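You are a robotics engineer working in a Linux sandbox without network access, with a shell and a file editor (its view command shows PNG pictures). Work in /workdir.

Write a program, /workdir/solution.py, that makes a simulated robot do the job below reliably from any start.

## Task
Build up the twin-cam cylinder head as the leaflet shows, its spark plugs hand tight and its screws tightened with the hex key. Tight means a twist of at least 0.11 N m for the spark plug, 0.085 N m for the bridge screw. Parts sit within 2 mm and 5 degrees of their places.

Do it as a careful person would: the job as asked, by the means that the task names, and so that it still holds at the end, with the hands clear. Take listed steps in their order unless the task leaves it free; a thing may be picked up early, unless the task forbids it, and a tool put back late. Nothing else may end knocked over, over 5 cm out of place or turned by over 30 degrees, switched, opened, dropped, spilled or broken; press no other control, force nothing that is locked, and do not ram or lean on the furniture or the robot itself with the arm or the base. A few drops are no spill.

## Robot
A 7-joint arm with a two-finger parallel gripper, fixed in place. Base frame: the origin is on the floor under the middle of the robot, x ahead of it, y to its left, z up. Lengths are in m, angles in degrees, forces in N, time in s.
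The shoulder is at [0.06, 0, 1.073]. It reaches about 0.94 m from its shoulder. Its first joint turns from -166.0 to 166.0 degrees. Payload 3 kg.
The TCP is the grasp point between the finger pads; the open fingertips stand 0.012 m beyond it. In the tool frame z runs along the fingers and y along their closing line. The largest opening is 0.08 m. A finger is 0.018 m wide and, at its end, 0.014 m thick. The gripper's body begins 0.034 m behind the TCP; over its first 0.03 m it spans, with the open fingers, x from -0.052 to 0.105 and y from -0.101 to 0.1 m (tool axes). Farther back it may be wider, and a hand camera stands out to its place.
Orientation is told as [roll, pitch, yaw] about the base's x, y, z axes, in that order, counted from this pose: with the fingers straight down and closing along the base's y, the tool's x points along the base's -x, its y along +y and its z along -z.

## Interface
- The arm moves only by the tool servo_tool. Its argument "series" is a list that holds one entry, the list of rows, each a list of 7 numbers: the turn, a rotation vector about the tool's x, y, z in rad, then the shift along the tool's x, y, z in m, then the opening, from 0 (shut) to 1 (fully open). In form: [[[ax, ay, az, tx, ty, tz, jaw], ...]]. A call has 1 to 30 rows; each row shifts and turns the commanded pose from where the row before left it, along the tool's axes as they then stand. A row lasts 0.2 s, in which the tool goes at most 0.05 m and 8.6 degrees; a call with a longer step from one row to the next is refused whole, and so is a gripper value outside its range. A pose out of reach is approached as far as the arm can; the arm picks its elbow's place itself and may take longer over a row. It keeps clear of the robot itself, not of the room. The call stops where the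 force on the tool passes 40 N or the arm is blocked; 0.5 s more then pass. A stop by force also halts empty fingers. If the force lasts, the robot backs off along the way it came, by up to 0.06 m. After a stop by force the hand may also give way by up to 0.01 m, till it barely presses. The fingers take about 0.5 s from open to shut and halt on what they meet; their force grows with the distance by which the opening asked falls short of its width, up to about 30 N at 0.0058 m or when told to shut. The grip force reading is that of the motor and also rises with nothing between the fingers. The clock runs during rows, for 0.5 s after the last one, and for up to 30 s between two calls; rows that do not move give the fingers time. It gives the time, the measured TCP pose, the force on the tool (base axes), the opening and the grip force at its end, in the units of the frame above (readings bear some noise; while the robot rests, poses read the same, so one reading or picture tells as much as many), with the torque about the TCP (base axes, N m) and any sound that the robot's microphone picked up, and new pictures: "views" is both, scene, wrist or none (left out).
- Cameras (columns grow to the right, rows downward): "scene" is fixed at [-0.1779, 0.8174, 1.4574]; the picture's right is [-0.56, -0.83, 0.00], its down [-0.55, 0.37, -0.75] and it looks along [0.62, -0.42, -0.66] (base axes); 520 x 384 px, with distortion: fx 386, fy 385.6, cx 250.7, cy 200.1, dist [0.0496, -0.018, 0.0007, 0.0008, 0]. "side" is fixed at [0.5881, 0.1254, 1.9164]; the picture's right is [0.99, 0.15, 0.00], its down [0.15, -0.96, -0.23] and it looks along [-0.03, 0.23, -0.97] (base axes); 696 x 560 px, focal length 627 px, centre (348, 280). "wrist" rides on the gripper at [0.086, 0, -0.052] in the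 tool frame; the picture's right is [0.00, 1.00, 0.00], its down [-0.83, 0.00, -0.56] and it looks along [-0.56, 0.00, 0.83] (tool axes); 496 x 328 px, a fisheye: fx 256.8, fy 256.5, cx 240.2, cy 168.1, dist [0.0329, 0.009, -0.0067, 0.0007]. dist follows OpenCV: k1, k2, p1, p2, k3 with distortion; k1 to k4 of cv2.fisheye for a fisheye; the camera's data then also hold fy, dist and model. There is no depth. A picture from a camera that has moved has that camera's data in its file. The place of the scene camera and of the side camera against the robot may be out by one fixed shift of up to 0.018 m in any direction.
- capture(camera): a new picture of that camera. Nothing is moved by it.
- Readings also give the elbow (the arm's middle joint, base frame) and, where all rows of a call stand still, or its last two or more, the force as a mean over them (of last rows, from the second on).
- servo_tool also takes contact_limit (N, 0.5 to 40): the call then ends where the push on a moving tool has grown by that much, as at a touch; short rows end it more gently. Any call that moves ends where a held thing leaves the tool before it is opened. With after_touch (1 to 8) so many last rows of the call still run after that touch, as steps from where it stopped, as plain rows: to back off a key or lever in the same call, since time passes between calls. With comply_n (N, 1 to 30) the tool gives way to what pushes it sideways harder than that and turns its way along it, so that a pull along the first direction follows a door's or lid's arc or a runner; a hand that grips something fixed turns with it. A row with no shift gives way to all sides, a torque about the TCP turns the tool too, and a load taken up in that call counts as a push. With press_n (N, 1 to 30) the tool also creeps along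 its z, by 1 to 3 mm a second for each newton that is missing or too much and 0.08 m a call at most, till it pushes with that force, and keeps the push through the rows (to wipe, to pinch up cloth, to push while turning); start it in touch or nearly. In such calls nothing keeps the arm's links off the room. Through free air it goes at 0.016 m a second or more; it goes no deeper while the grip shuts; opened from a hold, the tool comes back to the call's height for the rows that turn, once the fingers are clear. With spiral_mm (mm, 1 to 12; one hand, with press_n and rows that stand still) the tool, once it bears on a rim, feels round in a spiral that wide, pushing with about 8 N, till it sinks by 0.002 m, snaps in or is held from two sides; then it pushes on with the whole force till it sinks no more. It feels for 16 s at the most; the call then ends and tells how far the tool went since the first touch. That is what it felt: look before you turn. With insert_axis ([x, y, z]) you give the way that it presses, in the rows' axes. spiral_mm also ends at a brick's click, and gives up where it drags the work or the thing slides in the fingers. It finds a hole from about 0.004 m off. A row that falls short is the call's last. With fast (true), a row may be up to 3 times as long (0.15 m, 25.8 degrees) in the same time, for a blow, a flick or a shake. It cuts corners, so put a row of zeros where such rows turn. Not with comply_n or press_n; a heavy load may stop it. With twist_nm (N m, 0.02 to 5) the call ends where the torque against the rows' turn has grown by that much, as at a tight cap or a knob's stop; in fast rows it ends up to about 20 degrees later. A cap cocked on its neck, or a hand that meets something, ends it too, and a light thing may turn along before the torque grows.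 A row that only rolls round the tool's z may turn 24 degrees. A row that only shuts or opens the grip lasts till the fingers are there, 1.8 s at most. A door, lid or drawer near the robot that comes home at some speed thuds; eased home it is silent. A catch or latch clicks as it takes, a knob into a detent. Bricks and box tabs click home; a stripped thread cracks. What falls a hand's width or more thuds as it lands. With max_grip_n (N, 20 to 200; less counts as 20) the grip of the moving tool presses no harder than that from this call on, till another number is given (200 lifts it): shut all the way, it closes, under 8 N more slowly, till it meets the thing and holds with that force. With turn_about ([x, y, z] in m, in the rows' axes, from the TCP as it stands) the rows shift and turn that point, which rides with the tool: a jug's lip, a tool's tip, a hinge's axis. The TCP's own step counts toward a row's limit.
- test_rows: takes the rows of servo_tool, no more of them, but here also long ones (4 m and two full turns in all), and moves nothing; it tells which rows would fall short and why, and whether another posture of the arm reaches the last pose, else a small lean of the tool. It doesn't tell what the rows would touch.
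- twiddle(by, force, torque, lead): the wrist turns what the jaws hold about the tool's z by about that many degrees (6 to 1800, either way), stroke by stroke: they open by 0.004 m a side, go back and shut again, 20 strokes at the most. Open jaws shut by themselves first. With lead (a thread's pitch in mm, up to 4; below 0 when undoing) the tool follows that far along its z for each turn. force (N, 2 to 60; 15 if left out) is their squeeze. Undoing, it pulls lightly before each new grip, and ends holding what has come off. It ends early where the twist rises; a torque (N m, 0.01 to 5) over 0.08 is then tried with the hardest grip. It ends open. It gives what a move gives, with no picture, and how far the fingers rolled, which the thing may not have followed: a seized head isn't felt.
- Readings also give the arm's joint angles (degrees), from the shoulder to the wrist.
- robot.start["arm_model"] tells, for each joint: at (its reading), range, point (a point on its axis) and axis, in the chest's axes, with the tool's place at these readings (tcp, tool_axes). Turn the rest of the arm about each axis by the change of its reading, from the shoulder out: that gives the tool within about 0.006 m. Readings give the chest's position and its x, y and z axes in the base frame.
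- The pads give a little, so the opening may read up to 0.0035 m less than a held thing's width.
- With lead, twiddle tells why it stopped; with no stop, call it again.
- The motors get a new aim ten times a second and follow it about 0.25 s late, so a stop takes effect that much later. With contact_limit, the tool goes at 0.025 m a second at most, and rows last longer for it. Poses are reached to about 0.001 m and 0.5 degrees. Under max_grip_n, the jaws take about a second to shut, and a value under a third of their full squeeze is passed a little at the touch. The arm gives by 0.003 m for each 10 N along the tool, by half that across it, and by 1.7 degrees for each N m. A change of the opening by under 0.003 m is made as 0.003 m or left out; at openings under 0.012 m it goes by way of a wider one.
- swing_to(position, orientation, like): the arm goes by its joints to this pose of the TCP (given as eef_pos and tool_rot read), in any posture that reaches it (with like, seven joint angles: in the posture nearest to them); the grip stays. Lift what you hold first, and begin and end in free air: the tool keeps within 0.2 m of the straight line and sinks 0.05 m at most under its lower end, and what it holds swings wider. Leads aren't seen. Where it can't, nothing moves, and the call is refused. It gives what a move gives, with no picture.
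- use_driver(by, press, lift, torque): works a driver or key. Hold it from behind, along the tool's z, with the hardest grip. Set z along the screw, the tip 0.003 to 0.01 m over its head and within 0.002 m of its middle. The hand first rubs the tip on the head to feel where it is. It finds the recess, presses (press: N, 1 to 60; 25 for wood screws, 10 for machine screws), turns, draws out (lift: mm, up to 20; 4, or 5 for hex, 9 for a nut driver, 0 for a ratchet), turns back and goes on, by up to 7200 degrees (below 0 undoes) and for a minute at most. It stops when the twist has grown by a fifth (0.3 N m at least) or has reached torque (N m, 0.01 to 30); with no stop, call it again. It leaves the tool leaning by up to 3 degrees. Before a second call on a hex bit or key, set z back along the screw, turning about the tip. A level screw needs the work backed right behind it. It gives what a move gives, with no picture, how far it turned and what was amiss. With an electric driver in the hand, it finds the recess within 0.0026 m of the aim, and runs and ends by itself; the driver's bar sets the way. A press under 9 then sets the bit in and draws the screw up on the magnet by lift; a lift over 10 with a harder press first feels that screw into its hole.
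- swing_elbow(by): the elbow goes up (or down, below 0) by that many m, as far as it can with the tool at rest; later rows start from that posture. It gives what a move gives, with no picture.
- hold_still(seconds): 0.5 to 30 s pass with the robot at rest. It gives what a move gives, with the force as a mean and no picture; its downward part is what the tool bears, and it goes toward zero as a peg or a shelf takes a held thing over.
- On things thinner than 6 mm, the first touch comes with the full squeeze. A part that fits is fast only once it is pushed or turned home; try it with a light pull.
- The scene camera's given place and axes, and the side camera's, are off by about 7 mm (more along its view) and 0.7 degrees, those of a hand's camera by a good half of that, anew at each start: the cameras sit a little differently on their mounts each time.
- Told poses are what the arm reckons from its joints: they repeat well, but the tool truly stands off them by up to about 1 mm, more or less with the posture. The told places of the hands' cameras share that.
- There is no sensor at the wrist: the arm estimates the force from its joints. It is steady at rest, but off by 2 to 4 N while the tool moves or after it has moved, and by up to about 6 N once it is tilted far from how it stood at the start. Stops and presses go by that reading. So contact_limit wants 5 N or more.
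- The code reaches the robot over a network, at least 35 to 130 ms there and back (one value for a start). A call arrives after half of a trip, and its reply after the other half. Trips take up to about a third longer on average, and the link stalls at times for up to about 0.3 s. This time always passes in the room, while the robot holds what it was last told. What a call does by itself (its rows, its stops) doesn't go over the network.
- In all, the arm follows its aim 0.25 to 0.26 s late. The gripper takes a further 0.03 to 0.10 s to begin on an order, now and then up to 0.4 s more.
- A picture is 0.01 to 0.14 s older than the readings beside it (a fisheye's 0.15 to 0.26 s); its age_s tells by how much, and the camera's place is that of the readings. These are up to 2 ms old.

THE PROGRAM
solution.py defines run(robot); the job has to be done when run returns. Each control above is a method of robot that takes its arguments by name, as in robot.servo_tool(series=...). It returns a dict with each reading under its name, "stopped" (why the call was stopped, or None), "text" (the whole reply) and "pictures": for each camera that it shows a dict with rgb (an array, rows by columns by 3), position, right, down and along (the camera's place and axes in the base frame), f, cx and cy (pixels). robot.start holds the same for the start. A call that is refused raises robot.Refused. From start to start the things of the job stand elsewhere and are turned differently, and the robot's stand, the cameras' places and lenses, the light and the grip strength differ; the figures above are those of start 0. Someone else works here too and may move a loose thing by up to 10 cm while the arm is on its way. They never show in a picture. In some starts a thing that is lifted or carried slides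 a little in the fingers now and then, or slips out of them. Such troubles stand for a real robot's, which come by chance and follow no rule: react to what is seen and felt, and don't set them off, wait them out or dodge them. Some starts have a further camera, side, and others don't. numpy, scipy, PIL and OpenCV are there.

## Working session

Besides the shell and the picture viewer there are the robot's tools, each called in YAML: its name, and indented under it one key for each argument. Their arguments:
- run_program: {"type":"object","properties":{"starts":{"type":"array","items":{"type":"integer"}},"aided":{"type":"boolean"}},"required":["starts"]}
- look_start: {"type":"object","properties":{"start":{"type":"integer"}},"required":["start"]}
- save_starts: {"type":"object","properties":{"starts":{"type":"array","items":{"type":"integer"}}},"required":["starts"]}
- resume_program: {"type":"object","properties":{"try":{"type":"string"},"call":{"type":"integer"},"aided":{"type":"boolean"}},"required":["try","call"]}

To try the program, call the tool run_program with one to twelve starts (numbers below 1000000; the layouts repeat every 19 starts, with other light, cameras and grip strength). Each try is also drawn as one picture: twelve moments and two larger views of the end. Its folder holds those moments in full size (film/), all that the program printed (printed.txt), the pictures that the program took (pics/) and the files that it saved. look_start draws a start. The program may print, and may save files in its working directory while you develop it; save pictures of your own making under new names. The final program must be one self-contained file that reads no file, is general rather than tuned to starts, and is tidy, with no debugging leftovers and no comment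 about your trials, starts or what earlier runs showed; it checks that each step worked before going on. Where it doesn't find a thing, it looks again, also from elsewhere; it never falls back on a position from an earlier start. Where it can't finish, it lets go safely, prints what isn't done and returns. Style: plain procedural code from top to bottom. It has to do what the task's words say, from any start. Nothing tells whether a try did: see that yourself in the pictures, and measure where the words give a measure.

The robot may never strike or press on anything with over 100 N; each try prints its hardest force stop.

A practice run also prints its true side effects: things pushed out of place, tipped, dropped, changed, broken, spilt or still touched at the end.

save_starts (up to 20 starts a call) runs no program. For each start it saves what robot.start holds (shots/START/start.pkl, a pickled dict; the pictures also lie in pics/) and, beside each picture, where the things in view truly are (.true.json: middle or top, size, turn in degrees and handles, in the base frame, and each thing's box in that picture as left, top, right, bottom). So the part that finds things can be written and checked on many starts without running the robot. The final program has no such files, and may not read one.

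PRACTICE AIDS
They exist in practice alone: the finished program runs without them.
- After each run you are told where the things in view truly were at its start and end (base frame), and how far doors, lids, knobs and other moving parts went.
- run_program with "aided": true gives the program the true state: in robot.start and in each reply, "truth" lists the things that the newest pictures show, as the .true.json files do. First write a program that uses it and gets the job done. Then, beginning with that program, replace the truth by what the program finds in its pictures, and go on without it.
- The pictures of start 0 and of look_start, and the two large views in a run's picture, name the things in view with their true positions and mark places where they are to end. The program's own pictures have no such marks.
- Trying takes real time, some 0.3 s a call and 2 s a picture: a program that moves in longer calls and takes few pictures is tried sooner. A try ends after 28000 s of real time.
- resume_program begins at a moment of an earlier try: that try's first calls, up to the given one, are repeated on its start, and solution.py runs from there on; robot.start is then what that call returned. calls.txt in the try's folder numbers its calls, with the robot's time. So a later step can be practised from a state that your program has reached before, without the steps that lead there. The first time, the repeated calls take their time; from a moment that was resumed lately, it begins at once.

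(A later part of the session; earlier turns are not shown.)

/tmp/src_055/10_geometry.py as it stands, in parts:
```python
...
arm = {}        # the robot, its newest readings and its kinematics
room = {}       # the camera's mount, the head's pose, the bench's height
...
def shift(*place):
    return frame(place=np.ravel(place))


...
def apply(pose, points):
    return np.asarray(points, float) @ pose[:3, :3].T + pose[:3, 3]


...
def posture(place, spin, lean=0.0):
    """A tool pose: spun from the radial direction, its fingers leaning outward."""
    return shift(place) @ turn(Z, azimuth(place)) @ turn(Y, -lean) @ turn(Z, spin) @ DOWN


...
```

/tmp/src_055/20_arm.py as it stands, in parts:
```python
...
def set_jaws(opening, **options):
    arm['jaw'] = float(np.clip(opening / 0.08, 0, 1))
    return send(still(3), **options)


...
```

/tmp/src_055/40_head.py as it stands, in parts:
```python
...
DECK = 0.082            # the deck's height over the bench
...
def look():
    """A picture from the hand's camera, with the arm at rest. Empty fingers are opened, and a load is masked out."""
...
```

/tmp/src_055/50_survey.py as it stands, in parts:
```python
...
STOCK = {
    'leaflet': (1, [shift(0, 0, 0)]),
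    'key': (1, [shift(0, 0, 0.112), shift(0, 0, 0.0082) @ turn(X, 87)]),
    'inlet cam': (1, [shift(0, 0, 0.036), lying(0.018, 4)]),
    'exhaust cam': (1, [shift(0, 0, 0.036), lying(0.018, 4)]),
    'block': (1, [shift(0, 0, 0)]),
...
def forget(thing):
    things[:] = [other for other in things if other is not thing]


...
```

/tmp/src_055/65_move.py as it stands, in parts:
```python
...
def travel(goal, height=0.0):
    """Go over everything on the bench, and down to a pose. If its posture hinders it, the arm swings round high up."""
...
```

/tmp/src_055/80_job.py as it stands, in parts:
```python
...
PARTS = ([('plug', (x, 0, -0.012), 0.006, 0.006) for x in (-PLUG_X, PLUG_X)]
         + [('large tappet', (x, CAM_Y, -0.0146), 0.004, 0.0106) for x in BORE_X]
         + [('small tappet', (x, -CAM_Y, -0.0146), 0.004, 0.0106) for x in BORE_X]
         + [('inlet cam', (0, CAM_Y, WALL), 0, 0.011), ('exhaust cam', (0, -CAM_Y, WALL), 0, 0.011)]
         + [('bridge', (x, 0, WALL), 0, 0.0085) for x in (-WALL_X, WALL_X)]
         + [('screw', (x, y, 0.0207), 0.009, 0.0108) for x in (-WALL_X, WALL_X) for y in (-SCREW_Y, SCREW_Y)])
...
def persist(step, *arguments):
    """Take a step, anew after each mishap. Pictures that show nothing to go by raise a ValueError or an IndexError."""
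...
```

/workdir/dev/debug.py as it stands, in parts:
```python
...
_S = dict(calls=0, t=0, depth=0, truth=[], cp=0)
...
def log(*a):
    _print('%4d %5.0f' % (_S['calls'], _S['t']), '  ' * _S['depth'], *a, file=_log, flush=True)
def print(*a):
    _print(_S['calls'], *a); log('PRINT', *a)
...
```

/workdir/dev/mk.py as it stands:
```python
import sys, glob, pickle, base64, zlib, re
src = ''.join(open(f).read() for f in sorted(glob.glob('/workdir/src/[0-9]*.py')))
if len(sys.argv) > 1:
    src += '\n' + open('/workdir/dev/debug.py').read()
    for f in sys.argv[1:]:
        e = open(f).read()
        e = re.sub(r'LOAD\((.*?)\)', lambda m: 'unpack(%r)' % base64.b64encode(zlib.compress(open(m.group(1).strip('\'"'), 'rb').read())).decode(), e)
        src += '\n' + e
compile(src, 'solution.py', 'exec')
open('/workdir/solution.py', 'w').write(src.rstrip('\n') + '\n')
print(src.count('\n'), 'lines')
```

```bash
cd /workdir; cat src/60_plan.py; sed -n 1,75p src/40_head.py
```

```text
# ---------------------------------------------------------------- room for the hand

MAP = np.array([0.8, 0.5])      # half the size of the height map, in the head's frame; a cell is 1 mm wide
PLAY = 0.0035                   # how far an open finger stands off the thing that it takes or leaves


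def map_frame(slope):
    """Base frame to map. With a slope, the map is sheared: it shows the room for a hand that comes in aslant."""
    shear = np.eye(4)
    shear[:2, 2] = np.negative(slope)
    return shear @ shift(*MAP, DECK) @ inverse(room['head'])


def heights(thing, slope):
    """The cells of the height map that a thing covers, and its heights there over the bench."""
    key = thing['pose'].tobytes(), slope
    if key not in thing.setdefault('mapped', {}):
        pose = map_frame(slope) @ thing['pose']
        corners = apply(pose, corners_of(thing['kind']))[:, :2]
        low, high = (np.clip(ends * 1000, 0, 2000 * MAP).astype(int)
                     for ends in (corners.min(0), corners.max(0) + 0.002))
        cells = np.mgrid[low[0]:high[0], low[1]:high[1], 1000:1001].transpose(1, 2, 3, 0)[:, :, 0] / 1000
        top = 1 - cast(SHAPES[thing['kind']], apply(inverse(pose), cells), -inverse(pose)[:3, 2])[0]
        thing['mapped'][key] = np.s_[low[0]:high[0], low[1]:high[1]], top
    return thing['mapped'][key]


def relief(margin, without=None, slope=(0, 0), kinds=tuple(SHAPES)):
    """The height map of all things of these kinds but one, each grown sideways by a margin."""
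    level = np.zeros((2000 * MAP).astype(int), np.float32)
    for thing in things:
        if thing is not without and thing is not arm['load'] and thing['kind'] in kinds:
            cells, top = heights(thing, slope)
            level[cells] = np.maximum(level[cells], top)
    disc = cv2.getStructuringElement(cv2.MORPH_ELLIPSE, (int(2000 * margin) + 1,) * 2)
    return cv2.dilate(level, disc), map_frame(slope)


def headroom(terrain, poses, points):
    """For each pose, the least height of its points over a height map."""
    level, poses = terrain[0], np.float32(terrain[1] @ poses)
    at = poses[:, :3, :3] @ np.float32(points).swapaxes(-1, -2) + poses[:, :3, 3:]
    rows, columns = (np.clip(at[:, i] * 1000 + 0.5, 0, level.shape[i] - 1).astype(np.int32) for i in (0, 1))
    return (at[:, 2] - level[rows, columns]).min(1)


def skin(low, high, step):
    """Points on the faces of a box that is given in mm."""
    axes = [np.linspace(a, b, int(np.ceil((b - a) / step)) + 1) for a, b in zip(low, high)]
    points = np.stack(np.meshgrid(*axes), -1).reshape(-1, 3)
    return points[((points == low) | (points == high)).any(1)] / 1000


FINGER = np.vstack([skin((-9, 0, -6), (9, 14.5, 12), 3.7), skin((-9, 6, -15), (9, 21, -9), 6),
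                    skin((-9, 4, -34), (9, 26, -20), 7)])
BODY = np.array([((-20, -101, -68), (20, 101, -34)), ((-35, -101, -100), (35, 101, -75)),
                 ((-52, -22, -82), (-25, 22, -45)), ((30, -19, -100), (108, 19, -66)),
                 ((56, -19, -60), (103, 19, -58)), ((74, -19, -52), (96, 19, -49)),
                 ((-42, -101, -165), (42, 45, -103)), ((-20, 45, -130), (20, 101, -103)),
                 ((-45, -45, -260), (45, 45, -170))])
PALM = np.vstack([skin(*ends, step) for ends, step in zip(BODY, (10, 14, 10, 13, 10, 10, 19, 19, 23))])
BALL = np.array([(x, y, -np.sqrt(0.058 ** 2 - x * x - y * y))
                 for x, y, _ in grid(0.056, 0.056, 0.016).reshape(-1, 3) if np.hypot(x, y) < 0.058])


def fingers(opening):
    return np.vstack([(FINGER + opening / 2 * Y) * [1, side, 1] for side in (-1, 1)])


def arm_headroom(terrain, joints):
    """The same for the arm's wrist and forearm, whose shell bulges to one side."""
    _, axes, points = chain(joints)
    balls = [points[:, 5] + back * (points[:, 3] - points[:, 5]) + aside * axes[:, 5] for back, aside in
             ((0, -0.005), (0, 0.04), (0, 0.075), (0.15, 0.07), (0.3, 0.07), (0.2, 0), (0.4, 0), (0.7, 0), (1, 0))]
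    shell = np.concatenate([ball[:, None] + BALL for ball in balls], 1)
    return headroom(terrain, np.tile(np.eye(4), (len(joints), 1, 1)), shell)


def strain(joints):
    """Grows from zero as a posture comes near the ends of the joints' ranges, or two pairs of axes line up at once."""
    low, high = np.array(arm['model']['range']).T
    low[3] = 18
    return ((np.clip(1 - np.minimum(joints - low, high - joints) / 25, 0, 1) ** 2).sum(1)
            + np.clip(1 - np.hypot(joints[:, 1], joints[:, 5]) / 25, 0, 1))


def surroundings(thing, slope=(0, 0)):
    """Height maps without a thing, grown by several margins in mm."""
    return {margin: relief(margin / 1000, thing, slope) for margin in (1, 4, 8, 13)}


def times_among(tools, tried):
    """For each of these tool poses, how many of the tried ones are much the same."""
    return sum((np.linalg.norm(tools[:, :3, 3] - tool[:3, 3], axis=1) < 0.02)
               & (np.abs(tools - tool).max((1, 2)) < 0.3) for tool in tried)


def tool_costs(tools, openings, maps):
    """How awkward each of these tool poses is; infinity where the hand has no room or the arm does not reach."""
    cost = (angle(tools[:, :3, 2], -Z) / 35) ** 2 + 4 * np.abs(tools[:, 2, 1])
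    good = (tools[:, 2, 2] < -0.45) & (np.abs(tools[:, 2, 1]) < 0.72)
    for opening in np.unique(openings[good]):
        some = np.flatnonzero(good & (openings == opening))
        good[some] = headroom(maps[1], tools[some], fingers(opening)) > 0.0004
        some = some[good[some]]
        cost[some] += sum(weight * (headroom(maps[margin], tools[some], fingers(opening)) < 0)
                          for margin, weight in ((4, 1.5), (8, 0.5)))
    good[good] = headroom(maps[4], tools[good], PALM) > 0.002
    if good.any():
        joints, reached = solve_joints(tools[good])
        spare = arm_headroom(maps[8], joints)
        cost[good] += (4 * strain(joints) + np.clip(2 - headroom(maps[13], tools[good], PALM) / 0.004, 0, 2)
                       + np.clip(2 - spare / 0.025, 0, 2))
        good[good] = reached & (spare > 0.01)
    good &= times_among(tools, arm['blocked']) < 2
    return np.where(good, cost + 6 * times_among(tools, arm['failed']), np.inf)


# ---------------------------------------------------------------- ways to hold things
# A grip is the tool's pose in the thing's frame, the thing's width there, a cost, and what it is good for:
# to fit the thing into its place, to carry it, to drag it between the fingers, or to press on it with shut fingers.

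FIT, CARRY, DRAG, PRESS = ANY_USE = 0, 1, 2, 3


def grip(middle, closing, pointing, width, cost, use, within=np.eye(4)):
    """The pads' middle lies at a point given in mm. The hand may take it either way round."""
    axes = np.array([np.cross(closing, pointing), closing, pointing]).T
    pose = frame(axes, np.array(middle) / 1000) @ shift(0, 0, -0.003)
    return [dict(pose=within @ pose @ turn(Z, half), width=width / 1000, cost=cost, use=use,
                 opening=0.0 if use == PRESS else min(width / 1000 + 2 * PLAY, 0.08)) for half in (0, 180)]


def slanted(degrees, toward=X):
    """Down the z axis, leaning toward another axis."""
    return np.sin(np.radians(degrees)) * toward - np.cos(np.radians(degrees)) * Z


def corner(degrees):
    """How far a pad reaches beyond its middle, in mm, when the hand leans by this much."""
    return 9 * (abs(np.sin(np.radians(degrees))) + abs(np.cos(np.radians(degrees))))


SLANTS = 0, -15, 15, -30, 30, -43, 43


def stem_grips(at, width, depths, fits):
    """Grips across a plug or a screw; the pads reach past its axis by one of the depths."""
    return [g for n, depth in enumerate(depths) for slant in (35, 45, 55, 70, 90, 110, 125, 135)
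            for g in grip((depth - corner(slant), 0, at), Y, slanted(slant), width,
                          1.5 * n + (abs(slant - 45) / 20 if fits and slant < 60 else 0),
                          FIT if fits and slant < 60 and n < 2 else CARRY)]


def skew_grips(kind, at, skews, tips, asides=(0,), slants=SLANTS):
    """Grips at an angle to a lying plug or screw, which turns between the pads.

    They take it so far from its middle, the pads stand aside by so much, and the fingertips end at these heights (mm).
    """
    rest, grips = STOCK[kind][1][0], []
    axis = 1000 * apply(rest, (size_of(kind) / 2 + at / 1000) * Z)[2] * Z
    for skew, aside in product(skews, asides):
        within = inverse(rest) @ shift(at / 1000, 0, 0) @ turn(Z, skew)
        points = 1000 * apply(inverse(within), surface_of(kind))
        between = points[abs(points[:, 0] - aside) < 12, 1]
        cost = 3 + abs(np.sin(np.radians(2 * skew))) + abs(aside) / 4
        for (n, tip), slant in product(enumerate(tips), slants):
            middle = np.array([aside, (between.min() + between.max()) / 2, tip + corner(slant)])
            if np.abs(apply(turn(Y, slant), middle - axis)[::2]).max() < 7.7:       # the axis lies between the pads
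                grips += grip(middle, Y, slanted(slant), np.ceil(np.ptp(between)), cost + n, CARRY, within)
    return grips


def press_grips(points, within=np.eye(4)):
    """The shut fingertips on top of a thing, at one of these points in mm."""
    return [g for point in points for yaw in range(0, 180, 15) for slant in SLANTS
            for g in grip((0, 0, corner(slant)), Y, slanted(slant), 0, 3, PRESS,
                          within @ shift(np.array(point) / 1000) @ turn(Z, yaw) @ shift(offset(slant) / 1000, 0, 0))]


def offset(slant):
    """Where the pads' middle lies, in mm, from the lowest edge of fingertips that lean by this much."""
    return 9 * np.sign(slant) * (np.cos(np.radians(slant)) - abs(np.sin(np.radians(slant))))


def tappet_grips(width):
    return ([g for slant in (0, 10, 20, 30, 40)
             for g in grip((0, 0, 11.7 + corner(slant)), Y, slanted(slant), width, 0, FIT)]
            + [g for x, z, slant in ((0, 14, 15), (0, 14, 30), (0, 14, 45), (-7, 18, 47), (0, 9, 155), (0, 9, 180))
               for g in grip((x, 0, z), Y, slanted(slant), width, 1 - x / 3, CARRY)]
            + [g for slant in range(45, 136, 15)
               for g in grip((-3, 0, 12 + (90 - slant) / 15), Y, slanted(slant), width, 2, CARRY)]
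            + [g for slant in (0, 15) for roll in (-12, 12)
               for g in grip((0, 0, 0), Y, slanted(slant), width + 3, 3, CARRY, shift(0, 0, 0.02) @ turn(X, roll))]
            + [g for slant in (0, 15, 30, 45)
               for g in grip((offset(slant), 0, 24 + corner(slant)), Y, slanted(slant), 0, 3, PRESS)])


def cam_grips(balance):
    """Grips on a camshaft. The farther from its point of balance it is held, the sooner it tips in the fingers."""
    stations = [(-42, z, 0, 17.6, z / 2 + 1, FIT) for z in (-2, 0, 1.5)] + [(-6, -3.5, 0, 17.6, 0, FIT)]
    stations += [(1 if slant > 20 else -4, 0, slant, 17.6, 1 + abs(slant) / 15, FIT) for slant in (0, -15, 15, -30, 30)]
    stations += [(42, 0, 0, 17.6, 5, DRAG), (-88, 0, 0, 22, 5, DRAG), (-86, 0, -20, 22, 5, DRAG)]
    stations += [(90, 0, slant, 22, 5, DRAG) for slant in (20, 0, -20, -40)]
    across = [g for x, z, slant, width, cost, use in stations for roll in (*range(0, 360, 6), -9, -15)
              for g in grip((x, 0, z), Y, slanted(slant), width,
                            cost + 7 * (abs(x - balance) > 30 and use == FIT), use, turn(X, roll))]
    on_lobes = [(roll, 4, DRAG) for roll in range(-180, 180, 10)] + [(roll, 25, CARRY) for roll in range(-40, 41, 10)]
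    return across + [g for roll, cost, use in on_lobes
                     for g in grip((0, 0, 18.3), X, -Z, 61.4, cost, use, turn(X, roll))]


def bridge_grips(side, use):
    return ([g for at in (0, -14, 14, -26, 26, -45, 45, -62, 62) for slant in SLANTS
             for g in grip((0, at, 3.5 + corner(slant)), X, slanted(slant, Y), 18, abs(at) / 12 + abs(slant) / 30,
                           use if abs(at) < 30 else DRAG, side)]
            + press_grips([(0, at, 18) for at in (0, -45, 45)], side))


def key_grips():
    """Grips across the handle; on its ends, to set a fallen key upright; and for moving the key as it has fallen."""
    flat, steep = inverse(STOCK['key'][1][1]), SLANTS + (-53, 53)
    return ([g for slant in steep
             for g in grip((0, 0, -3 if slant else 0), Y, slanted(slant), 16.5, 0, CARRY if slant else FIT)]
            + [g for slant in steep for g in grip((0, 0, 0), X, slanted(slant, Y), 73.5, 1, CARRY)]
            + [g for slant in (-55, -45, 45, 55)
               for g in grip((0, -5.7 * np.sign(slant), 0), X, slanted(slant, Y), 73.5, 3, CARRY)]
            + [g for x in (-22, 22) for slant in SLANTS
               for g in grip((x, 0, 1.5 + corner(slant)), Y, slanted(slant), 19.4, 3, CARRY, flat)]
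            + [g for slant in (0, -15, 15)
               for g in grip((0, 23, 1.5 + corner(slant)), X, slanted(slant, Y), 14, 3, CARRY, flat)]
            + [g for y in (26, 40) for g in grip((0, y, 1.5 + corner(43)), X, slanted(-43, Y), 14, y / 5, CARRY, flat)]
            + [g for yaw in range(0, 360, 30) for g in grip((0, 0, -75), X, slanted(135, Y), 6, 4, DRAG, turn(Z, yaw))]
            + [g for y in (45, 70, 90) for slant in SLANTS
               for g in grip((0, y, 1 + corner(slant)), X, slanted(slant, Y), 6, 4, DRAG, flat)]
            + press_grips([(x, 0, 16.4) for x in (0, -22, 22)], flat))


GRIPS = {
    'plug': stem_grips(50, 12, (8.5, 6, 4), True) + stem_grips(27, 21, (8,), False) + stem_grips(59, 12, (6,), False)
            + skew_grips('plug', 7, (-45, -30, -15, 15, 30, 45, 90), (1.5, 6))
            + press_grips([(-11, 0, 20), (12, 0, 16), (25, 0, 16)], inverse(STOCK['plug'][1][0])),
    'screw': stem_grips(27.7, 10, (3.9, 2.5), True) + stem_grips(12, 6, (2.7,), False)
             + skew_grips('screw', 0, range(-75, 91, 15), (0.8, 2.5))
             + skew_grips('screw', 12, (*range(-50, 51, 10), -80, 80, 90), (0.8,), (0, -4, 4, -7, 7),
                          SLANTS + (-36, 36)),
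    'large tappet': tappet_grips(30),
    'small tappet': tappet_grips(26),
    'inlet cam': cam_grips(-44),
    'exhaust cam': cam_grips(-22),
    'bridge': [g for n, side in enumerate(SIDES) for g in bridge_grips(side, CARRY if n else FIT)],
    'key': key_grips(),
}


def sound_grips(kind, grips):
    """Those grips in which the thing keeps clear of the hand's body, and the camera sees the tip of an upright key."""
    points, sound = surface_of(kind), []
    for grip in grips:
        near = 1000 * apply(inverse(grip['pose']), points)
        near = near[near[:, 2] < -30, None]
        if not ((near > BODY[:, 0] - 2) & (near < BODY[:, 1] + 2)).all(2).any():
            eye = apply(grip['pose'], (0.086, 0, -0.052))
            from_above = kind == 'key' and grip['pose'][2, 2] <= -0.5
            if not from_above or np.isinf(cast(SHAPES[kind][:1], eye, unit([0.8 * TIP - eye]))[0]):
                sound.append(grip)
    return sound


GRIPS = {kind: sound_grips(kind, grips) for kind, grips in GRIPS.items()}


def likenesses(kind, pose):
    """All poses in which a thing looks and fits just as in this one."""
    return np.array([pose @ turn(Z, a) for a in range(0, 360, 10 if kind in ROUND else 360 if kind in CAMS else 180)])


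def levelled(kind, pose):
    """A screw whose head lies on the bench is taken as if it lay flat, even where its tip rests on something."""
    head = apply(pose, 0.0277 * Z)
    if kind != 'screw' or abs(pose[2, 2]) > 0.5 or head[2] > room['bench'] + 0.008:
        return pose
    return shift(*head[:2], room['bench']) @ turn(Z, heading(pose[:3, 2])) @ shift(-0.0121, 0, 0) @ STOCK[kind][1][0]


def grip_costs(kind, pose, uses, maps, wanted=True):
    """For each grip on a thing in this pose, its cost and the tool's pose. Only wanted grips with these uses count."""
    poses, openings, costs, use = (np.array([g[key] for g in GRIPS[kind]])
                                   for key in ('pose', 'opening', 'cost', 'use'))
    tools = likenesses(kind, levelled(kind, pose))[:, None] @ poses
    tried = np.zeros(tools.shape[:2], bool) | (np.isin(use, uses) & wanted)
    table = np.full(tried.shape, np.inf)
    table[tried] = tool_costs(tools[tried], np.broadcast_to(openings, tried.shape)[tried], maps)
    return table.min(0) + costs, tools[table.argmin(0), np.arange(len(costs))]


# ---------------------------------------------------------------- the head and the hand's camera
# The head's frame: the origin is in the middle of its deck, x runs along the camshafts, away from
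# their gears, and y toward the inlet side.

DECK = 0.082            # the deck's height over the bench
WALL = 0.0225           # the height of the bearing walls, and of the camshafts' axes, over the deck
WALL_X, CAM_Y, SCREW_Y, PLUG_X = 0.088, 0.043, 0.064, 0.042
BORE_X = (-0.0595, -0.0245, 0.0245, 0.0595)


def head_marks():
    marks = [ring_marks(np.array([x, side * CAM_Y, -0.0007]), r, LIGHTER, 24)
             for x in BORE_X for side, r in ((1, 0.0154), (-1, 0.0134))]
    for side in (-1, 1):
        marks.append(ring_marks(np.array([side * PLUG_X, 0, -0.0007]), 0.0072, LIGHTER, 24))
        marks.append(rectangle_marks(np.array([0, side * 0.0625, 0]), 0.0065, 0.0052,
                                     unit([1, 0.4, 0] if side > 0 else [0, 0.7, 0.7]), 0.002))
        marks += [ring_marks(np.array([side * WALL_X, y, WALL - 0.0003]), 0.003, LIGHTER, 12)
                  for y in (-SCREW_Y, SCREW_Y)]
    return np.vstack(marks)


def pad_marks(opening):
    """Where the dark pads meet the white fingers, in the tool's frame."""
    marks = []
    for side in (-1, 1):
        y, change = side * opening / 2, side * LIGHTER
        marks += [line_marks((0.009, y + side * 0.0092, -0.004), (0.009, y + side * 0.0092, 0.007), change, 10),
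                  line_marks((-0.007, y + side * 0.0085, -0.0058), (0.008, y + side * 0.0085, -0.0058), change, 10),
                  line_marks((0.009, y + side * 0.001, 0.0091), (0.009, y + side * 0.008, 0.0091), -change, 6)]
    return np.vstack(marks)


def mount_camera(cam):
    """Put a picture of the hand's camera in its true place, and mask out the hand."""
    cam['tool'] = cam['told'] @ inverse(room['told mount'])
    cam['pose'] = cam['tool'] @ room['mount']
    clear = np.zeros(cam['rgb'].shape[:2], np.uint8)
    clear[4:-4, 4:-4] = 1
    half = cam['opening'] / 2
    for side in (-1, 1):
        for lump in ([(-0.0005, -0.006), (-0.0005, 0.012), (0.015, 0.012), (0.016, -0.006)],
                     [(0.008, -0.006), (0.016, -0.006), (0.028, -0.022), (0.028, -0.04), (0, -0.04), (0.008, -0.02)]):
            points = [(x, side * (half + y), z) for y, z in lump for x in (-0.0095, 0.0095)]
            cv2.fillConvexPoly(clear, cv2.convexHull(project(cam, apply(cam['tool'], points)).astype(np.int32)), 0)
    rim = [(-0.02, y, -0.033) for y in np.linspace(-0.11, 0.11, 23)] + [(0.03, y, -0.033) for y in (0.11, 0, -0.11)]
    cv2.fillPoly(clear, [project(cam, apply(cam['tool'], rim)).astype(np.int32)], 0)
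    cam['clear'] = cv2.erode(clear, np.ones((3, 3), np.uint8)).astype(np.float32)
    return cam


def look():
    """A picture from the hand's camera, with the arm at rest. Empty fingers are opened, and a load is masked out."""
    rows = 2
    if not arm['load'] and arm['jaw'] < 1 and headroom(relief(0.004), arm['pose'][None], fingers(0.08))[0] > 0.002:
        arm['jaw'], rows = 1.0, 4
    cam = camera(send(still(rows), views='wrist')['pictures']['wrist'])
    cam.update(told=cam['pose'], opening=arm['opening'], reading=arm['pose'])
    mount_camera(cam)
    if arm['load']:
        cam['clear'][covered(cam, arm['load']['kind'], cam['tool'] @ arm['held'], 4)] = 0
    return cam


def spot_green_plate(cam):
    """Where a picture shows the head's green base plate, or None."""
    r, g, b = cv2.GaussianBlur(cam['rgb'], (0, 0), 0.8).transpose(2, 0, 1)
    pixels = np.argwhere((g > 1.25 * r) & (g > 1.1 * b) & (g > 20))[:, ::-1]
    points = on_level(cam, pixels, room['bench'] + 0.005)
    points = points[(radius(points) < 1.0) & (radius(points) > 0.25), :2]
    if len(points) < 60:
        return None
    points = points[np.linalg.norm(points - np.median(points, 0), axis=1) < 0.25]
```

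```bash
cd /workdir; sed -n 75,200p src/40_head.py; cat runs/055_start263/pics/186_wrist.json; ls runs/055_start263/pics | grep png | head -24 | tr '\n' ' '; cat runs/055_start268/printed.txt
```

```text
    points = points[np.linalg.norm(points - np.median(points, 0), axis=1) < 0.25]
    if len(points) <= 50:
        return None
    return np.array([*cv2.minEnclosingCircle(points.astype(np.float32))[0], room['bench'] + DECK])


def match_deck(cam, guess):
    """The head's rough pose from the pattern of its bores, and how well that pattern matches."""
    patch = grid(0.074, 0.07, 0.002)
    pattern = np.ones(patch.shape[:2], np.float32)
    for x, y, r, shade in ([(x, CAM_Y, 0.0155, 0.5) for x in BORE_X] + [(x, -CAM_Y, 0.0135, 0.5) for x in BORE_X]
                           + [(x, 0, 0.007, 0.1) for x in (-PLUG_X, PLUG_X)]):
        pattern[np.linalg.norm(patch - [x, y, 0], axis=2) < r] = shade
    pattern, grey, best = cv2.GaussianBlur(pattern, (0, 0), 1), cam['rgb'].min(2), (0, None)
    for yaw in range(0, 180, 2):
        area = apply(shift(guess) @ turn(Z, yaw), grid(0.2, 0.2, 0.002))
        match = cv2.matchTemplate(sample(grey, project(cam, area)), pattern, cv2.TM_CCOEFF_NORMED)
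        row, column = np.unravel_index(match.argmax(), match.shape)
        if match[row, column] > best[0]:
            best = match[row, column], shift(area[row + len(patch) // 2, column + len(patch[0]) // 2]) @ turn(Z, yaw)
    if best[1] is None:
        return best
    label = grid(0.006, 0.006, 0.002)
    inlet, exhaust = (sample(cam['rgb'], project(cam, apply(best[1], label + [0, y, 0]))).mean((0, 1))
                      for y in (0.0625, -0.0625))
    return best[0], best[1] @ turn(Z, 0 if (exhaust - inlet) @ WARMER > 0 else 180)


def calibrate(cams):
    """Find the camera's true mount and the head's pose together, from the bores and the finger pads in all pictures."""
    marks = head_marks()
    mounts = np.array([inverse(cam['reading']) @ cam['told'] for cam in cams])
    room['told mount'] = frame(Rotation.from_matrix(mounts[:, :3, :3]).mean().as_matrix(), mounts[:, :3, 3].mean(0))
    for first in (True, False, False):
        seen, shares = [], []
        for cam in map(mount_camera, cams):
            pads, whole = pad_marks(cam['opening']), dict(cam, clear=np.ones_like(cam['clear']))
            for view, outline, pose, slack in ((cam, marks, room['head'], (0.01, 0.01, 0.01, 1, 1, 2)),
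                                               (whole, pads, cam['tool'], (0.008, 0.008, 0.008, 0.1, 0.1, 0.5))):
                if first:
                    middle = apply(pose, outline[:, :3].mean(0))
                    way = rays(view, project(view, middle) + best_shift(view, outline, pose, 32))
                    eye = cam['pose'][:3, 3]
                    pose = shift(eye + way * np.linalg.norm(middle - eye) - middle) @ pose
                pose, share = fit_pose([view], lambda eye: outline, pose, slack, (9, 6, 4, 2.5, 2) if first else (3, 2))
                pixels, across, _, found = find_edges(view, outline, pose, 2)
                if share > 0.4:
                    seen.append((cam, outline is pads, outline[found, :3], pixels[found], across[found]))
                shares.append(share)

        def misses(x):
            mount, head = room['mount'] @ nudge(x), room['head'] @ nudge([*x[6:9], 0, 0, x[9]])
            parts = []
            for cam, on_hand, points, pixels, across in seen:
                at = project(dict(cam, pose=cam['tool'] @ mount), apply(cam['tool'] if on_hand else head, points))
                parts.append(((at - pixels) * across).sum(1) * (1.5 if on_hand else 1))
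            return np.concatenate(parts + [x * 50])

        x = least_squares(misses, np.zeros(10), loss='soft_l1', f_scale=0.7, x_scale=0.001).x
        room['mount'], room['head'] = room['mount'] @ nudge(x), room['head'] @ nudge([*x[6:9], 0, 0, x[9]])
    room['bench'] = room['head'][2, 3] - DECK
    return np.median(shares) > 0.5 and np.median(np.abs(misses(np.zeros(10)))) < 0.8
{"position": [0.5913, 0.2771, 0.9677], "right": [-0.4631, 0.8863, -0.0032], "down": [0.8583, 0.4494, 0.2477], "along": [0.2209, 0.112, -0.9689], "f": 256.8, "cx": 240.2, "cy": 168.1, "fy": 256.5, "dist": [0.0329, 0.009, -0.0067, 0.0007], "model": "fisheye", "age_s": 0.186}000_scene.png 000_side.png 000_wrist.png 002_wrist.png 005_wrist.png 007_wrist.png 010_wrist.png 013_wrist.png 015_wrist.png 020_wrist.png 022_wrist.png 026_wrist.png 028_wrist.png 031_wrist.png 033_wrist.png 036_wrist.png 038_wrist.png 041_wrist.png 043_wrist.png 046_wrist.png 049_wrist.png 051_wrist.png 055_wrist.png 057_wrist.png Trying again: the large tappet has slipped out of the fingers
Trying again: the arm did not get there: stopped in row 6: the force on the tool passed its limit at 51 N (the readings are from after the stop); the commanded pose is now the measured one
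Trying again: the key has slipped out of the fingers
Trying again: the arm did not get there: stopped in row 4: the held thing left the tool; the commanded pose is now the measured one
```

```bash
cd /workdir; cat src/20_arm.py; sed -n 1,30p src/10_geometry.py; grep -n "^def " src/10_geometry.py | tr '\n' ' '
```

```text
# ---------------------------------------------------------------- the arm

def call(name, **arguments):
    """Use one of the robot's controls and keep its readings."""
    try:
        reply = getattr(arm['robot'], name)(**arguments)
    except arm['robot'].Refused as refusal:
        raise Trouble(refusal)
    take_readings(reply)
    return reply


def take_readings(reply):
    if 'eef_pos' in reply:
        rotation = Rotation.from_euler('xyz', reply['tool_rot'], degrees=True).as_matrix()
        arm.update(pose=frame(rotation, reply['eef_pos']) @ DOWN, opening=reply['opening'],
                   force=np.array(reply['wrist_force']), joints=np.array(reply['joint angles']))


def chain(joints):
    """Tool poses, joint axes and joint points for rows of joint angles."""
    model = arm['model']
    rotation, offset = np.tile(np.eye(3), (len(joints), 1, 1)), np.tile(arm['chest'], (len(joints), 1))
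    axes, points = [], []
    for j in range(7):
        axes.append(rotation @ unit(model['axis'][j]))
        points.append(rotation @ np.array(model['point'][j]) + offset)
        step = Rotation.from_rotvec(axes[j] * np.radians(joints[:, j:j + 1] - model['at'][j])).as_matrix()
        rotation = step @ rotation
        offset = np.einsum('nij,nj->ni', step, offset - points[j]) + points[j]
    poses = np.tile(np.eye(4), (len(joints), 1, 1))
    poses[:, :3, :3] = rotation @ Rotation.from_matrix(np.array(model['tool_axes']).T).as_matrix()
    poses[:, :3, 3] = rotation @ np.array(model['tcp']) + offset
    return poses, np.stack(axes, 1), np.stack(points, 1)


def spin_of(pose):
    """The tool's turn about its own axis, counted from the radial direction, within the last joint's range."""
    upright = swing(pose[:3, 2], -Z) @ pose
    return wrap(heading(-upright[:3, 0]) - azimuth(pose[:3, 3]) - 45) + 45


def solve_joints(poses, seeds=None):
    """Joint angles, elbow up, for each tool pose, and whether the pose is reached well inside the joints' ranges."""
    poses = np.array(poses)
    low, high = np.array(arm['model']['range']).T + [[7], [-7]]
    high[3], low[3] = 168, 29
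    easy = np.array([[azimuth(p[:3, 3]), 30, 0, 105, 0, 50, -spin_of(p)] for p in poses])
    joints = np.clip(easy if seeds is None else seeds, low, high)
    for n in range(45):
        now, axes, points = chain(joints)
        miss = np.concatenate([poses[:, :3, 3] - now[:, :3, 3], 0.2 * Rotation.from_matrix(
            poses[:, :3, :3] @ now[:, :3, :3].transpose(0, 2, 1)).as_rotvec()], 1)
        slope = np.concatenate([np.cross(axes, now[:, None, :3, 3] - points), 0.2 * axes], 2).transpose(0, 2, 1)
        pull = np.radians(easy - joints) * np.array([0.1, 0, 0.3, 0, 0.05, 0, 0]) * (n < 25 and seeds is None)
        free = np.ones_like(joints)
        for _ in range(2):
            used = slope * free[:, None]
            rest = miss - np.einsum('nij,nj->ni', used, pull)
            gain = np.linalg.solve(used @ used.transpose(0, 2, 1) + 2e-4 * np.eye(6), rest[..., None])
            step = np.degrees((used.transpose(0, 2, 1) @ gain)[..., 0] + pull * free)
            free = free * ~(((joints <= low) & (step < 0)) | ((joints >= high) & (step > 0)))
        step *= np.minimum(1, 15 / (np.abs(step).max(1, keepdims=True) + 1e-9))
        joints = np.clip(joints + step, low, high)
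    return joints, np.linalg.norm(miss, axis=1) < 0.0004


def rows_along(poses, step=0.04, start=None):
    """Rows that take the tool through these poses in straight lines."""
    rows, here = [], arm['pose'] if start is None else start
    for goal in poses:
        spin = Rotation.from_matrix(here[:3, :3].T @ goal[:3, :3]).as_rotvec()
        way = goal[:3, 3] - here[:3, 3]
        n = int(max(1, np.ceil(np.linalg.norm(way) / step), np.ceil(np.degrees(np.linalg.norm(spin)) / 8)))
        for i in range(n):
            axes = here[:3, :3] @ Rotation.from_rotvec(spin * i / n).as_matrix()
            rows.append([*map(float, spin / n), *map(float, axes.T @ way / n), arm['jaw']])
        here = goal
    return rows


def still(n=1):
    return [[0.0] * 6 + [arm['jaw']] for _ in range(n)]


def send(rows, **options):
    for i in range(0, len(rows), 30):
        reply = call('servo_tool', series=[rows[i:i + 30]], **options)
        if reply['stopped']:
            break
    return reply


def move(*poses, step=0.04):
    """Go through free air in straight lines."""
    for way in (poses, poses[-1:]):
        reply = send(rows_along(way, step))
        off, askew = apart(arm['pose'], poses[-1])
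        if reply['stopped'] or off > 0.03:
            break
        if off < 0.004 and askew < 2:
            return
    raise Trouble('the arm did not get there: %s' % reply['stopped'])


def settle(goal, tolerance=0.0004):
    """Come to a pose exactly. The arm ignores very short steps, so it comes in anew from a little above."""
    for _ in range(4):
        off, askew = apart(arm['pose'], goal)
        if off < tolerance and askew < 0.3:
            return
        above = shift(0, 0, 0.004) @ goal
        wide = [above @ turn((1, 1, 1), 1.5)] if askew >= 0.3 else []
        if send(rows_along(wide + [above, goal]) + still())['stopped']:
            raise Trouble('the arm met something')


def set_jaws(opening, **options):
    arm['jaw'] = float(np.clip(opening / 0.08, 0, 1))
    return send(still(3), **options)


def lower(goal, limit=6):
    """Go slowly to a pose, and stop at a touch. Tells how far above that pose the tool ends."""
    for _ in range(2):
        way = arm['pose'][:3, 3] - goal[:3, 3]
        near = shift(way * min(1, 0.008 / np.linalg.norm(way))) @ goal
        rows = rows_along([near], 0.004) if np.linalg.norm(way) > 0.009 else []
        send(rows + rows_along([goal], 0.0015, near if rows else None), contact_limit=limit)
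        short = arm['pose'][2, 3] - goal[2, 3]
        if short < 0.002:
            break
    return short


def push_down(force, rows=None, **options):
    """Press straight down with a force, through some rows or at rest."""
    return send(rows or still(8), press_n=force, insert_axis=(-arm['pose'][2, :3]).tolist(), **options)


def rise(height, way=Z):
    move(shift(height * way) @ arm['pose'], step=0.015)
"""Builds up the twin-cam cylinder head: plugs, tappets, camshafts, bridges, screws.

Lengths are in m and angles in degrees; a pose is a 4 x 4 matrix in the base frame.
"""
from itertools import product

import cv2
import numpy as np
from scipy.ndimage import gaussian_filter1d, maximum_filter1d, minimum_filter1d, uniform_filter1d
from scipy.optimize import least_squares
from scipy.spatial import ConvexHull
from scipy.spatial.transform import Rotation

X, Y, Z = np.eye(3)
SHOULDER = np.array([0.06, 0.0, 1.073])
STRETCH = 0.716                 # from the shoulder to the wrist, with the elbow nearly straight

arm = {}        # the robot, its newest readings and its kinematics
room = {}       # the camera's mount, the head's pose, the bench's height
things = []     # what has been found: kind, pose, and whether it is fitted


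class Trouble(Exception):
    """A step did not work out, and may be tried again."""


class Lost(Exception):
    """The job cannot be finished."""


33:def unit(v): 38:def frame(rotation=np.eye(3), place=(0, 0, 0)): 44:def shift(*place): 48:def turn(axis, degrees): 52:def nudge(x): 57:def inverse(pose): 61:def apply(pose, points): 65:def angle(a, b): 69:def heading(v): 73:def wrap(degrees): 77:def azimuth(place): 81:def radius(place): 85:def apart(a, b): 91:def swing(a, b): 100:def posture(place, spin, lean=0.0): 107:def camera(picture): 117:def project(cam, points): 129:def rays(cam, pixels): 141:def on_level(cam, pixels, z): 146:def sample(image, pixels): 153:def grid(half_x, half_y, step): 
```

```bash
cd /workdir; cat src/45_find_head.py; sed -n 100,160p src/10_geometry.py; python3 - <<'E'
import cv2, glob, numpy as np
ims=[]
for n in (5,7,10,13,15,20):
    im=np.ascontiguousarray(cv2.imread('runs/055_start263/pics/%03d_wrist.png'%n)[::-1,::-1]); cv2.putText(im,str(n),(5,20),0,0.6,(0,255,255),2); ims.append(im)
cv2.imwrite('/tmp/b.png',np.vstack([np.hstack(ims[i:i+3]) for i in range(0,len(ims),3)]))
E
```

```text
def viewpoint(target, distance, spin=0.0, lean=0.0):
    """The tool pose at which the hand's camera looks at a point from this distance."""
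    pose = posture(target, spin, lean)
    return shift(-pose[:3, :3] @ apply(room['mount'], distance * Z)) @ pose


def start_up(robot):
    start = robot.start
    arm.update(robot=robot, model=start['arm_model'], chest=np.array(start['chest position']),
               jaw=1.0, load=None, failed=[], blocked=[], aim=np.eye(4))
    take_readings(start)
    room.clear()
    things.clear()
    room['bench'] = 0.74
    room['told mount'] = room['mount'] = inverse(arm['pose']) @ camera(start['pictures']['wrist'])['pose']


def glances():
    """Pictures that may show the head: first those of the fixed cameras, then the hand's from all round the robot."""
    for name in ('scene', 'side'):
        if name in arm['robot'].start['pictures']:
            yield camera(arm['robot'].start['pictures'][name])
    for yaw in (0, 45, 90, 135, -45, -90, -135):
        travel(viewpoint(apply(turn(Z, yaw), (0.65, 0, room['bench'])), 0.45, 0, -10), 0.3)
        yield look()


def measure_head(cam):
    """Take pictures from all round the head, and fix its pose and the camera's mount by them."""
    cams, middle = [cam], room['head'][:3, 3]
    for spin in (-100, -30, 45, 120, 195):
        travel(posture(middle + 0.1 * Z, spin), DECK + 0.1)
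        cams.append(look())
    for leans in ((25, 15), (-25, -15, -5)):
        views = [viewpoint(middle, 0.2, 0, lean) for lean in leans]
        travel(views[solve_joints(views)[1].argmax()], DECK + 0.1)
        cams.append(look())
    learn_wood(cams)
    return calibrate(cams)


def find_head():
    bench, mount = room['bench'], room['mount']
    for guess in map(spot_green_plate, glances()):
        if guess is not None:
            travel(viewpoint(guess, 0.32, 0, -10), 0.21)
            cam = look()
            score, room['head'] = match_deck(cam, guess)
            if score > 0.4 and measure_head(cam):
                things.append(dict(kind='head', pose=room['head'], fitted=True))
                return
            room.update(bench=bench, mount=mount)
            del room['head']
    raise Lost('the cylinder head is not to be found')
def posture(place, spin, lean=0.0):
    """A tool pose: spun from the radial direction, its fingers leaning outward."""
    return shift(place) @ turn(Z, azimuth(place)) @ turn(Y, -lean) @ turn(Z, spin) @ DOWN


# ---------------------------------------------------------------- cameras

def camera(picture):
    axes = np.array([picture['right'], picture['down'], picture['along']], float).T
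    return dict(rgb=picture['rgb'].astype(np.float32),
                pose=frame(Rotation.from_matrix(axes).as_matrix(), picture['position']),
                focal=np.array([picture['f'], picture.get('fy', picture['f'])]),
                centre=np.array([picture['cx'], picture['cy']]),
                dist=np.array(picture.get('dist', np.zeros(5)), float),
                fisheye=picture.get('model') == 'fisheye')


def project(cam, points):
    q = apply(inverse(cam['pose']), points)
    k, r = cam['dist'], np.hypot(q[..., 0], q[..., 1]) + 1e-12
    if cam['fisheye']:
        t = np.minimum(np.arctan2(r, q[..., 2]), 1.45)
        bent = t * (1 + k[0] * t ** 2 + k[1] * t ** 4 + k[2] * t ** 6 + k[3] * t ** 8)
    else:
        t = np.minimum(r / np.maximum(q[..., 2], 1e-6), 1.5)
        bent = t * (1 + k[0] * t ** 2 + k[1] * t ** 4)
    return cam['centre'] + cam['focal'] * q[..., :2] * (bent / r)[..., None]


def rays(cam, pixels):
    u = (np.asarray(pixels, float) - cam['centre']) / cam['focal']
    k, bent = cam['dist'], np.linalg.norm(u, axis=-1) + 1e-12
    t = bent
    for _ in range(8):
        higher = k[2] * t ** 6 + k[3] * t ** 8 if cam['fisheye'] else 0
        t = bent / (1 + k[0] * t ** 2 + k[1] * t ** 4 + higher)
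    t = t if cam['fisheye'] else np.arctan(t)
    local = np.concatenate([u * (np.sin(t) / bent)[..., None], np.cos(t)[..., None]], -1)
    return local @ cam['pose'][:3, :3].T


def on_level(cam, pixels, z):
    way, eye = rays(cam, pixels), cam['pose'][:3, 3]
    return eye + way * ((z - eye[2]) / np.minimum(way[..., 2], -1e-3))[..., None]


def sample(image, pixels):
    """The image's values at these pixels; zero outside it."""
    flat = pixels.reshape(int(np.prod(pixels.shape[:-2])), pixels.shape[-2], 2).astype(np.float32)
    values = cv2.remap(image, flat[..., 0], flat[..., 1], cv2.INTER_LINEAR) if flat.size else np.zeros(0)
    return values.reshape(pixels.shape[:-1] + image.shape[2:])


def grid(half_x, half_y, step):
    x, y = np.meshgrid(np.arange(-half_x, half_x + step / 2, step), np.arange(-half_y, half_y + step / 2, step))
    return np.stack([x, y, 0 * x], -1)
```

View /tmp/b.png

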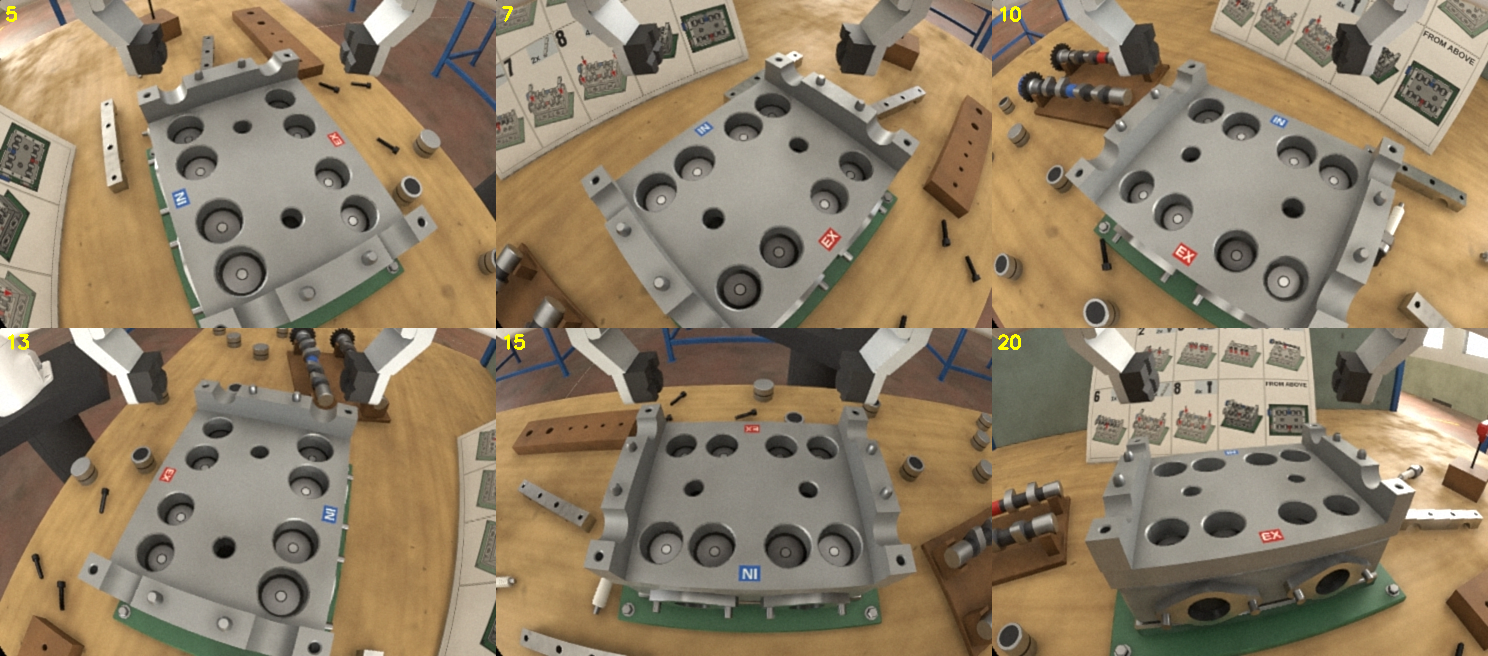

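```bash
cd /workdir; cat > dev/drop1.py <<'E'
def views5():
    for spin in (-100, -30, 45, 120, 195):
        travel(posture(room['head'][:3, 3] + 0.1 * Z, spin), DECK + 0.1)
        cam = look()
    log('VIEWS', _S['calls'])
def build():
    rng = np.random.default_rng(int(abs(room['head'][1, 3]) * 1e6))
    views5()
    for k in (0, 2, 6, 3, 1):
        kind, spot, drop, depth = PARTS[k]
        seat = room['head'] @ shift(spot)
        tool = persist(fetch, kind, shift(0, 0, drop) @ seat)
        to = apply(room['head'], (rng.uniform(-0.06, 0.06), rng.uniform(-0.04, 0.04), spot[2]))
        try:
            travel(shift(to - seat[:3, 3]) @ shift(0, 0, depth + 0.03 + rng.uniform(0, 0.02)) @ tool, DECK + 0.1)
        except Trouble as e:
            print(e)
        thing = arm['load']; arm['load'] = None; forget(thing)
        STOCK[kind] = (STOCK[kind][0] - 1, STOCK[kind][1])
        set_jaws(0.06); log('DROPPED', kind)
        views5()
check_camshafts = report = return_key = lambda: None
E
python3 dev/mk.py dev/drop1.py
```

```text
2597 lines
```

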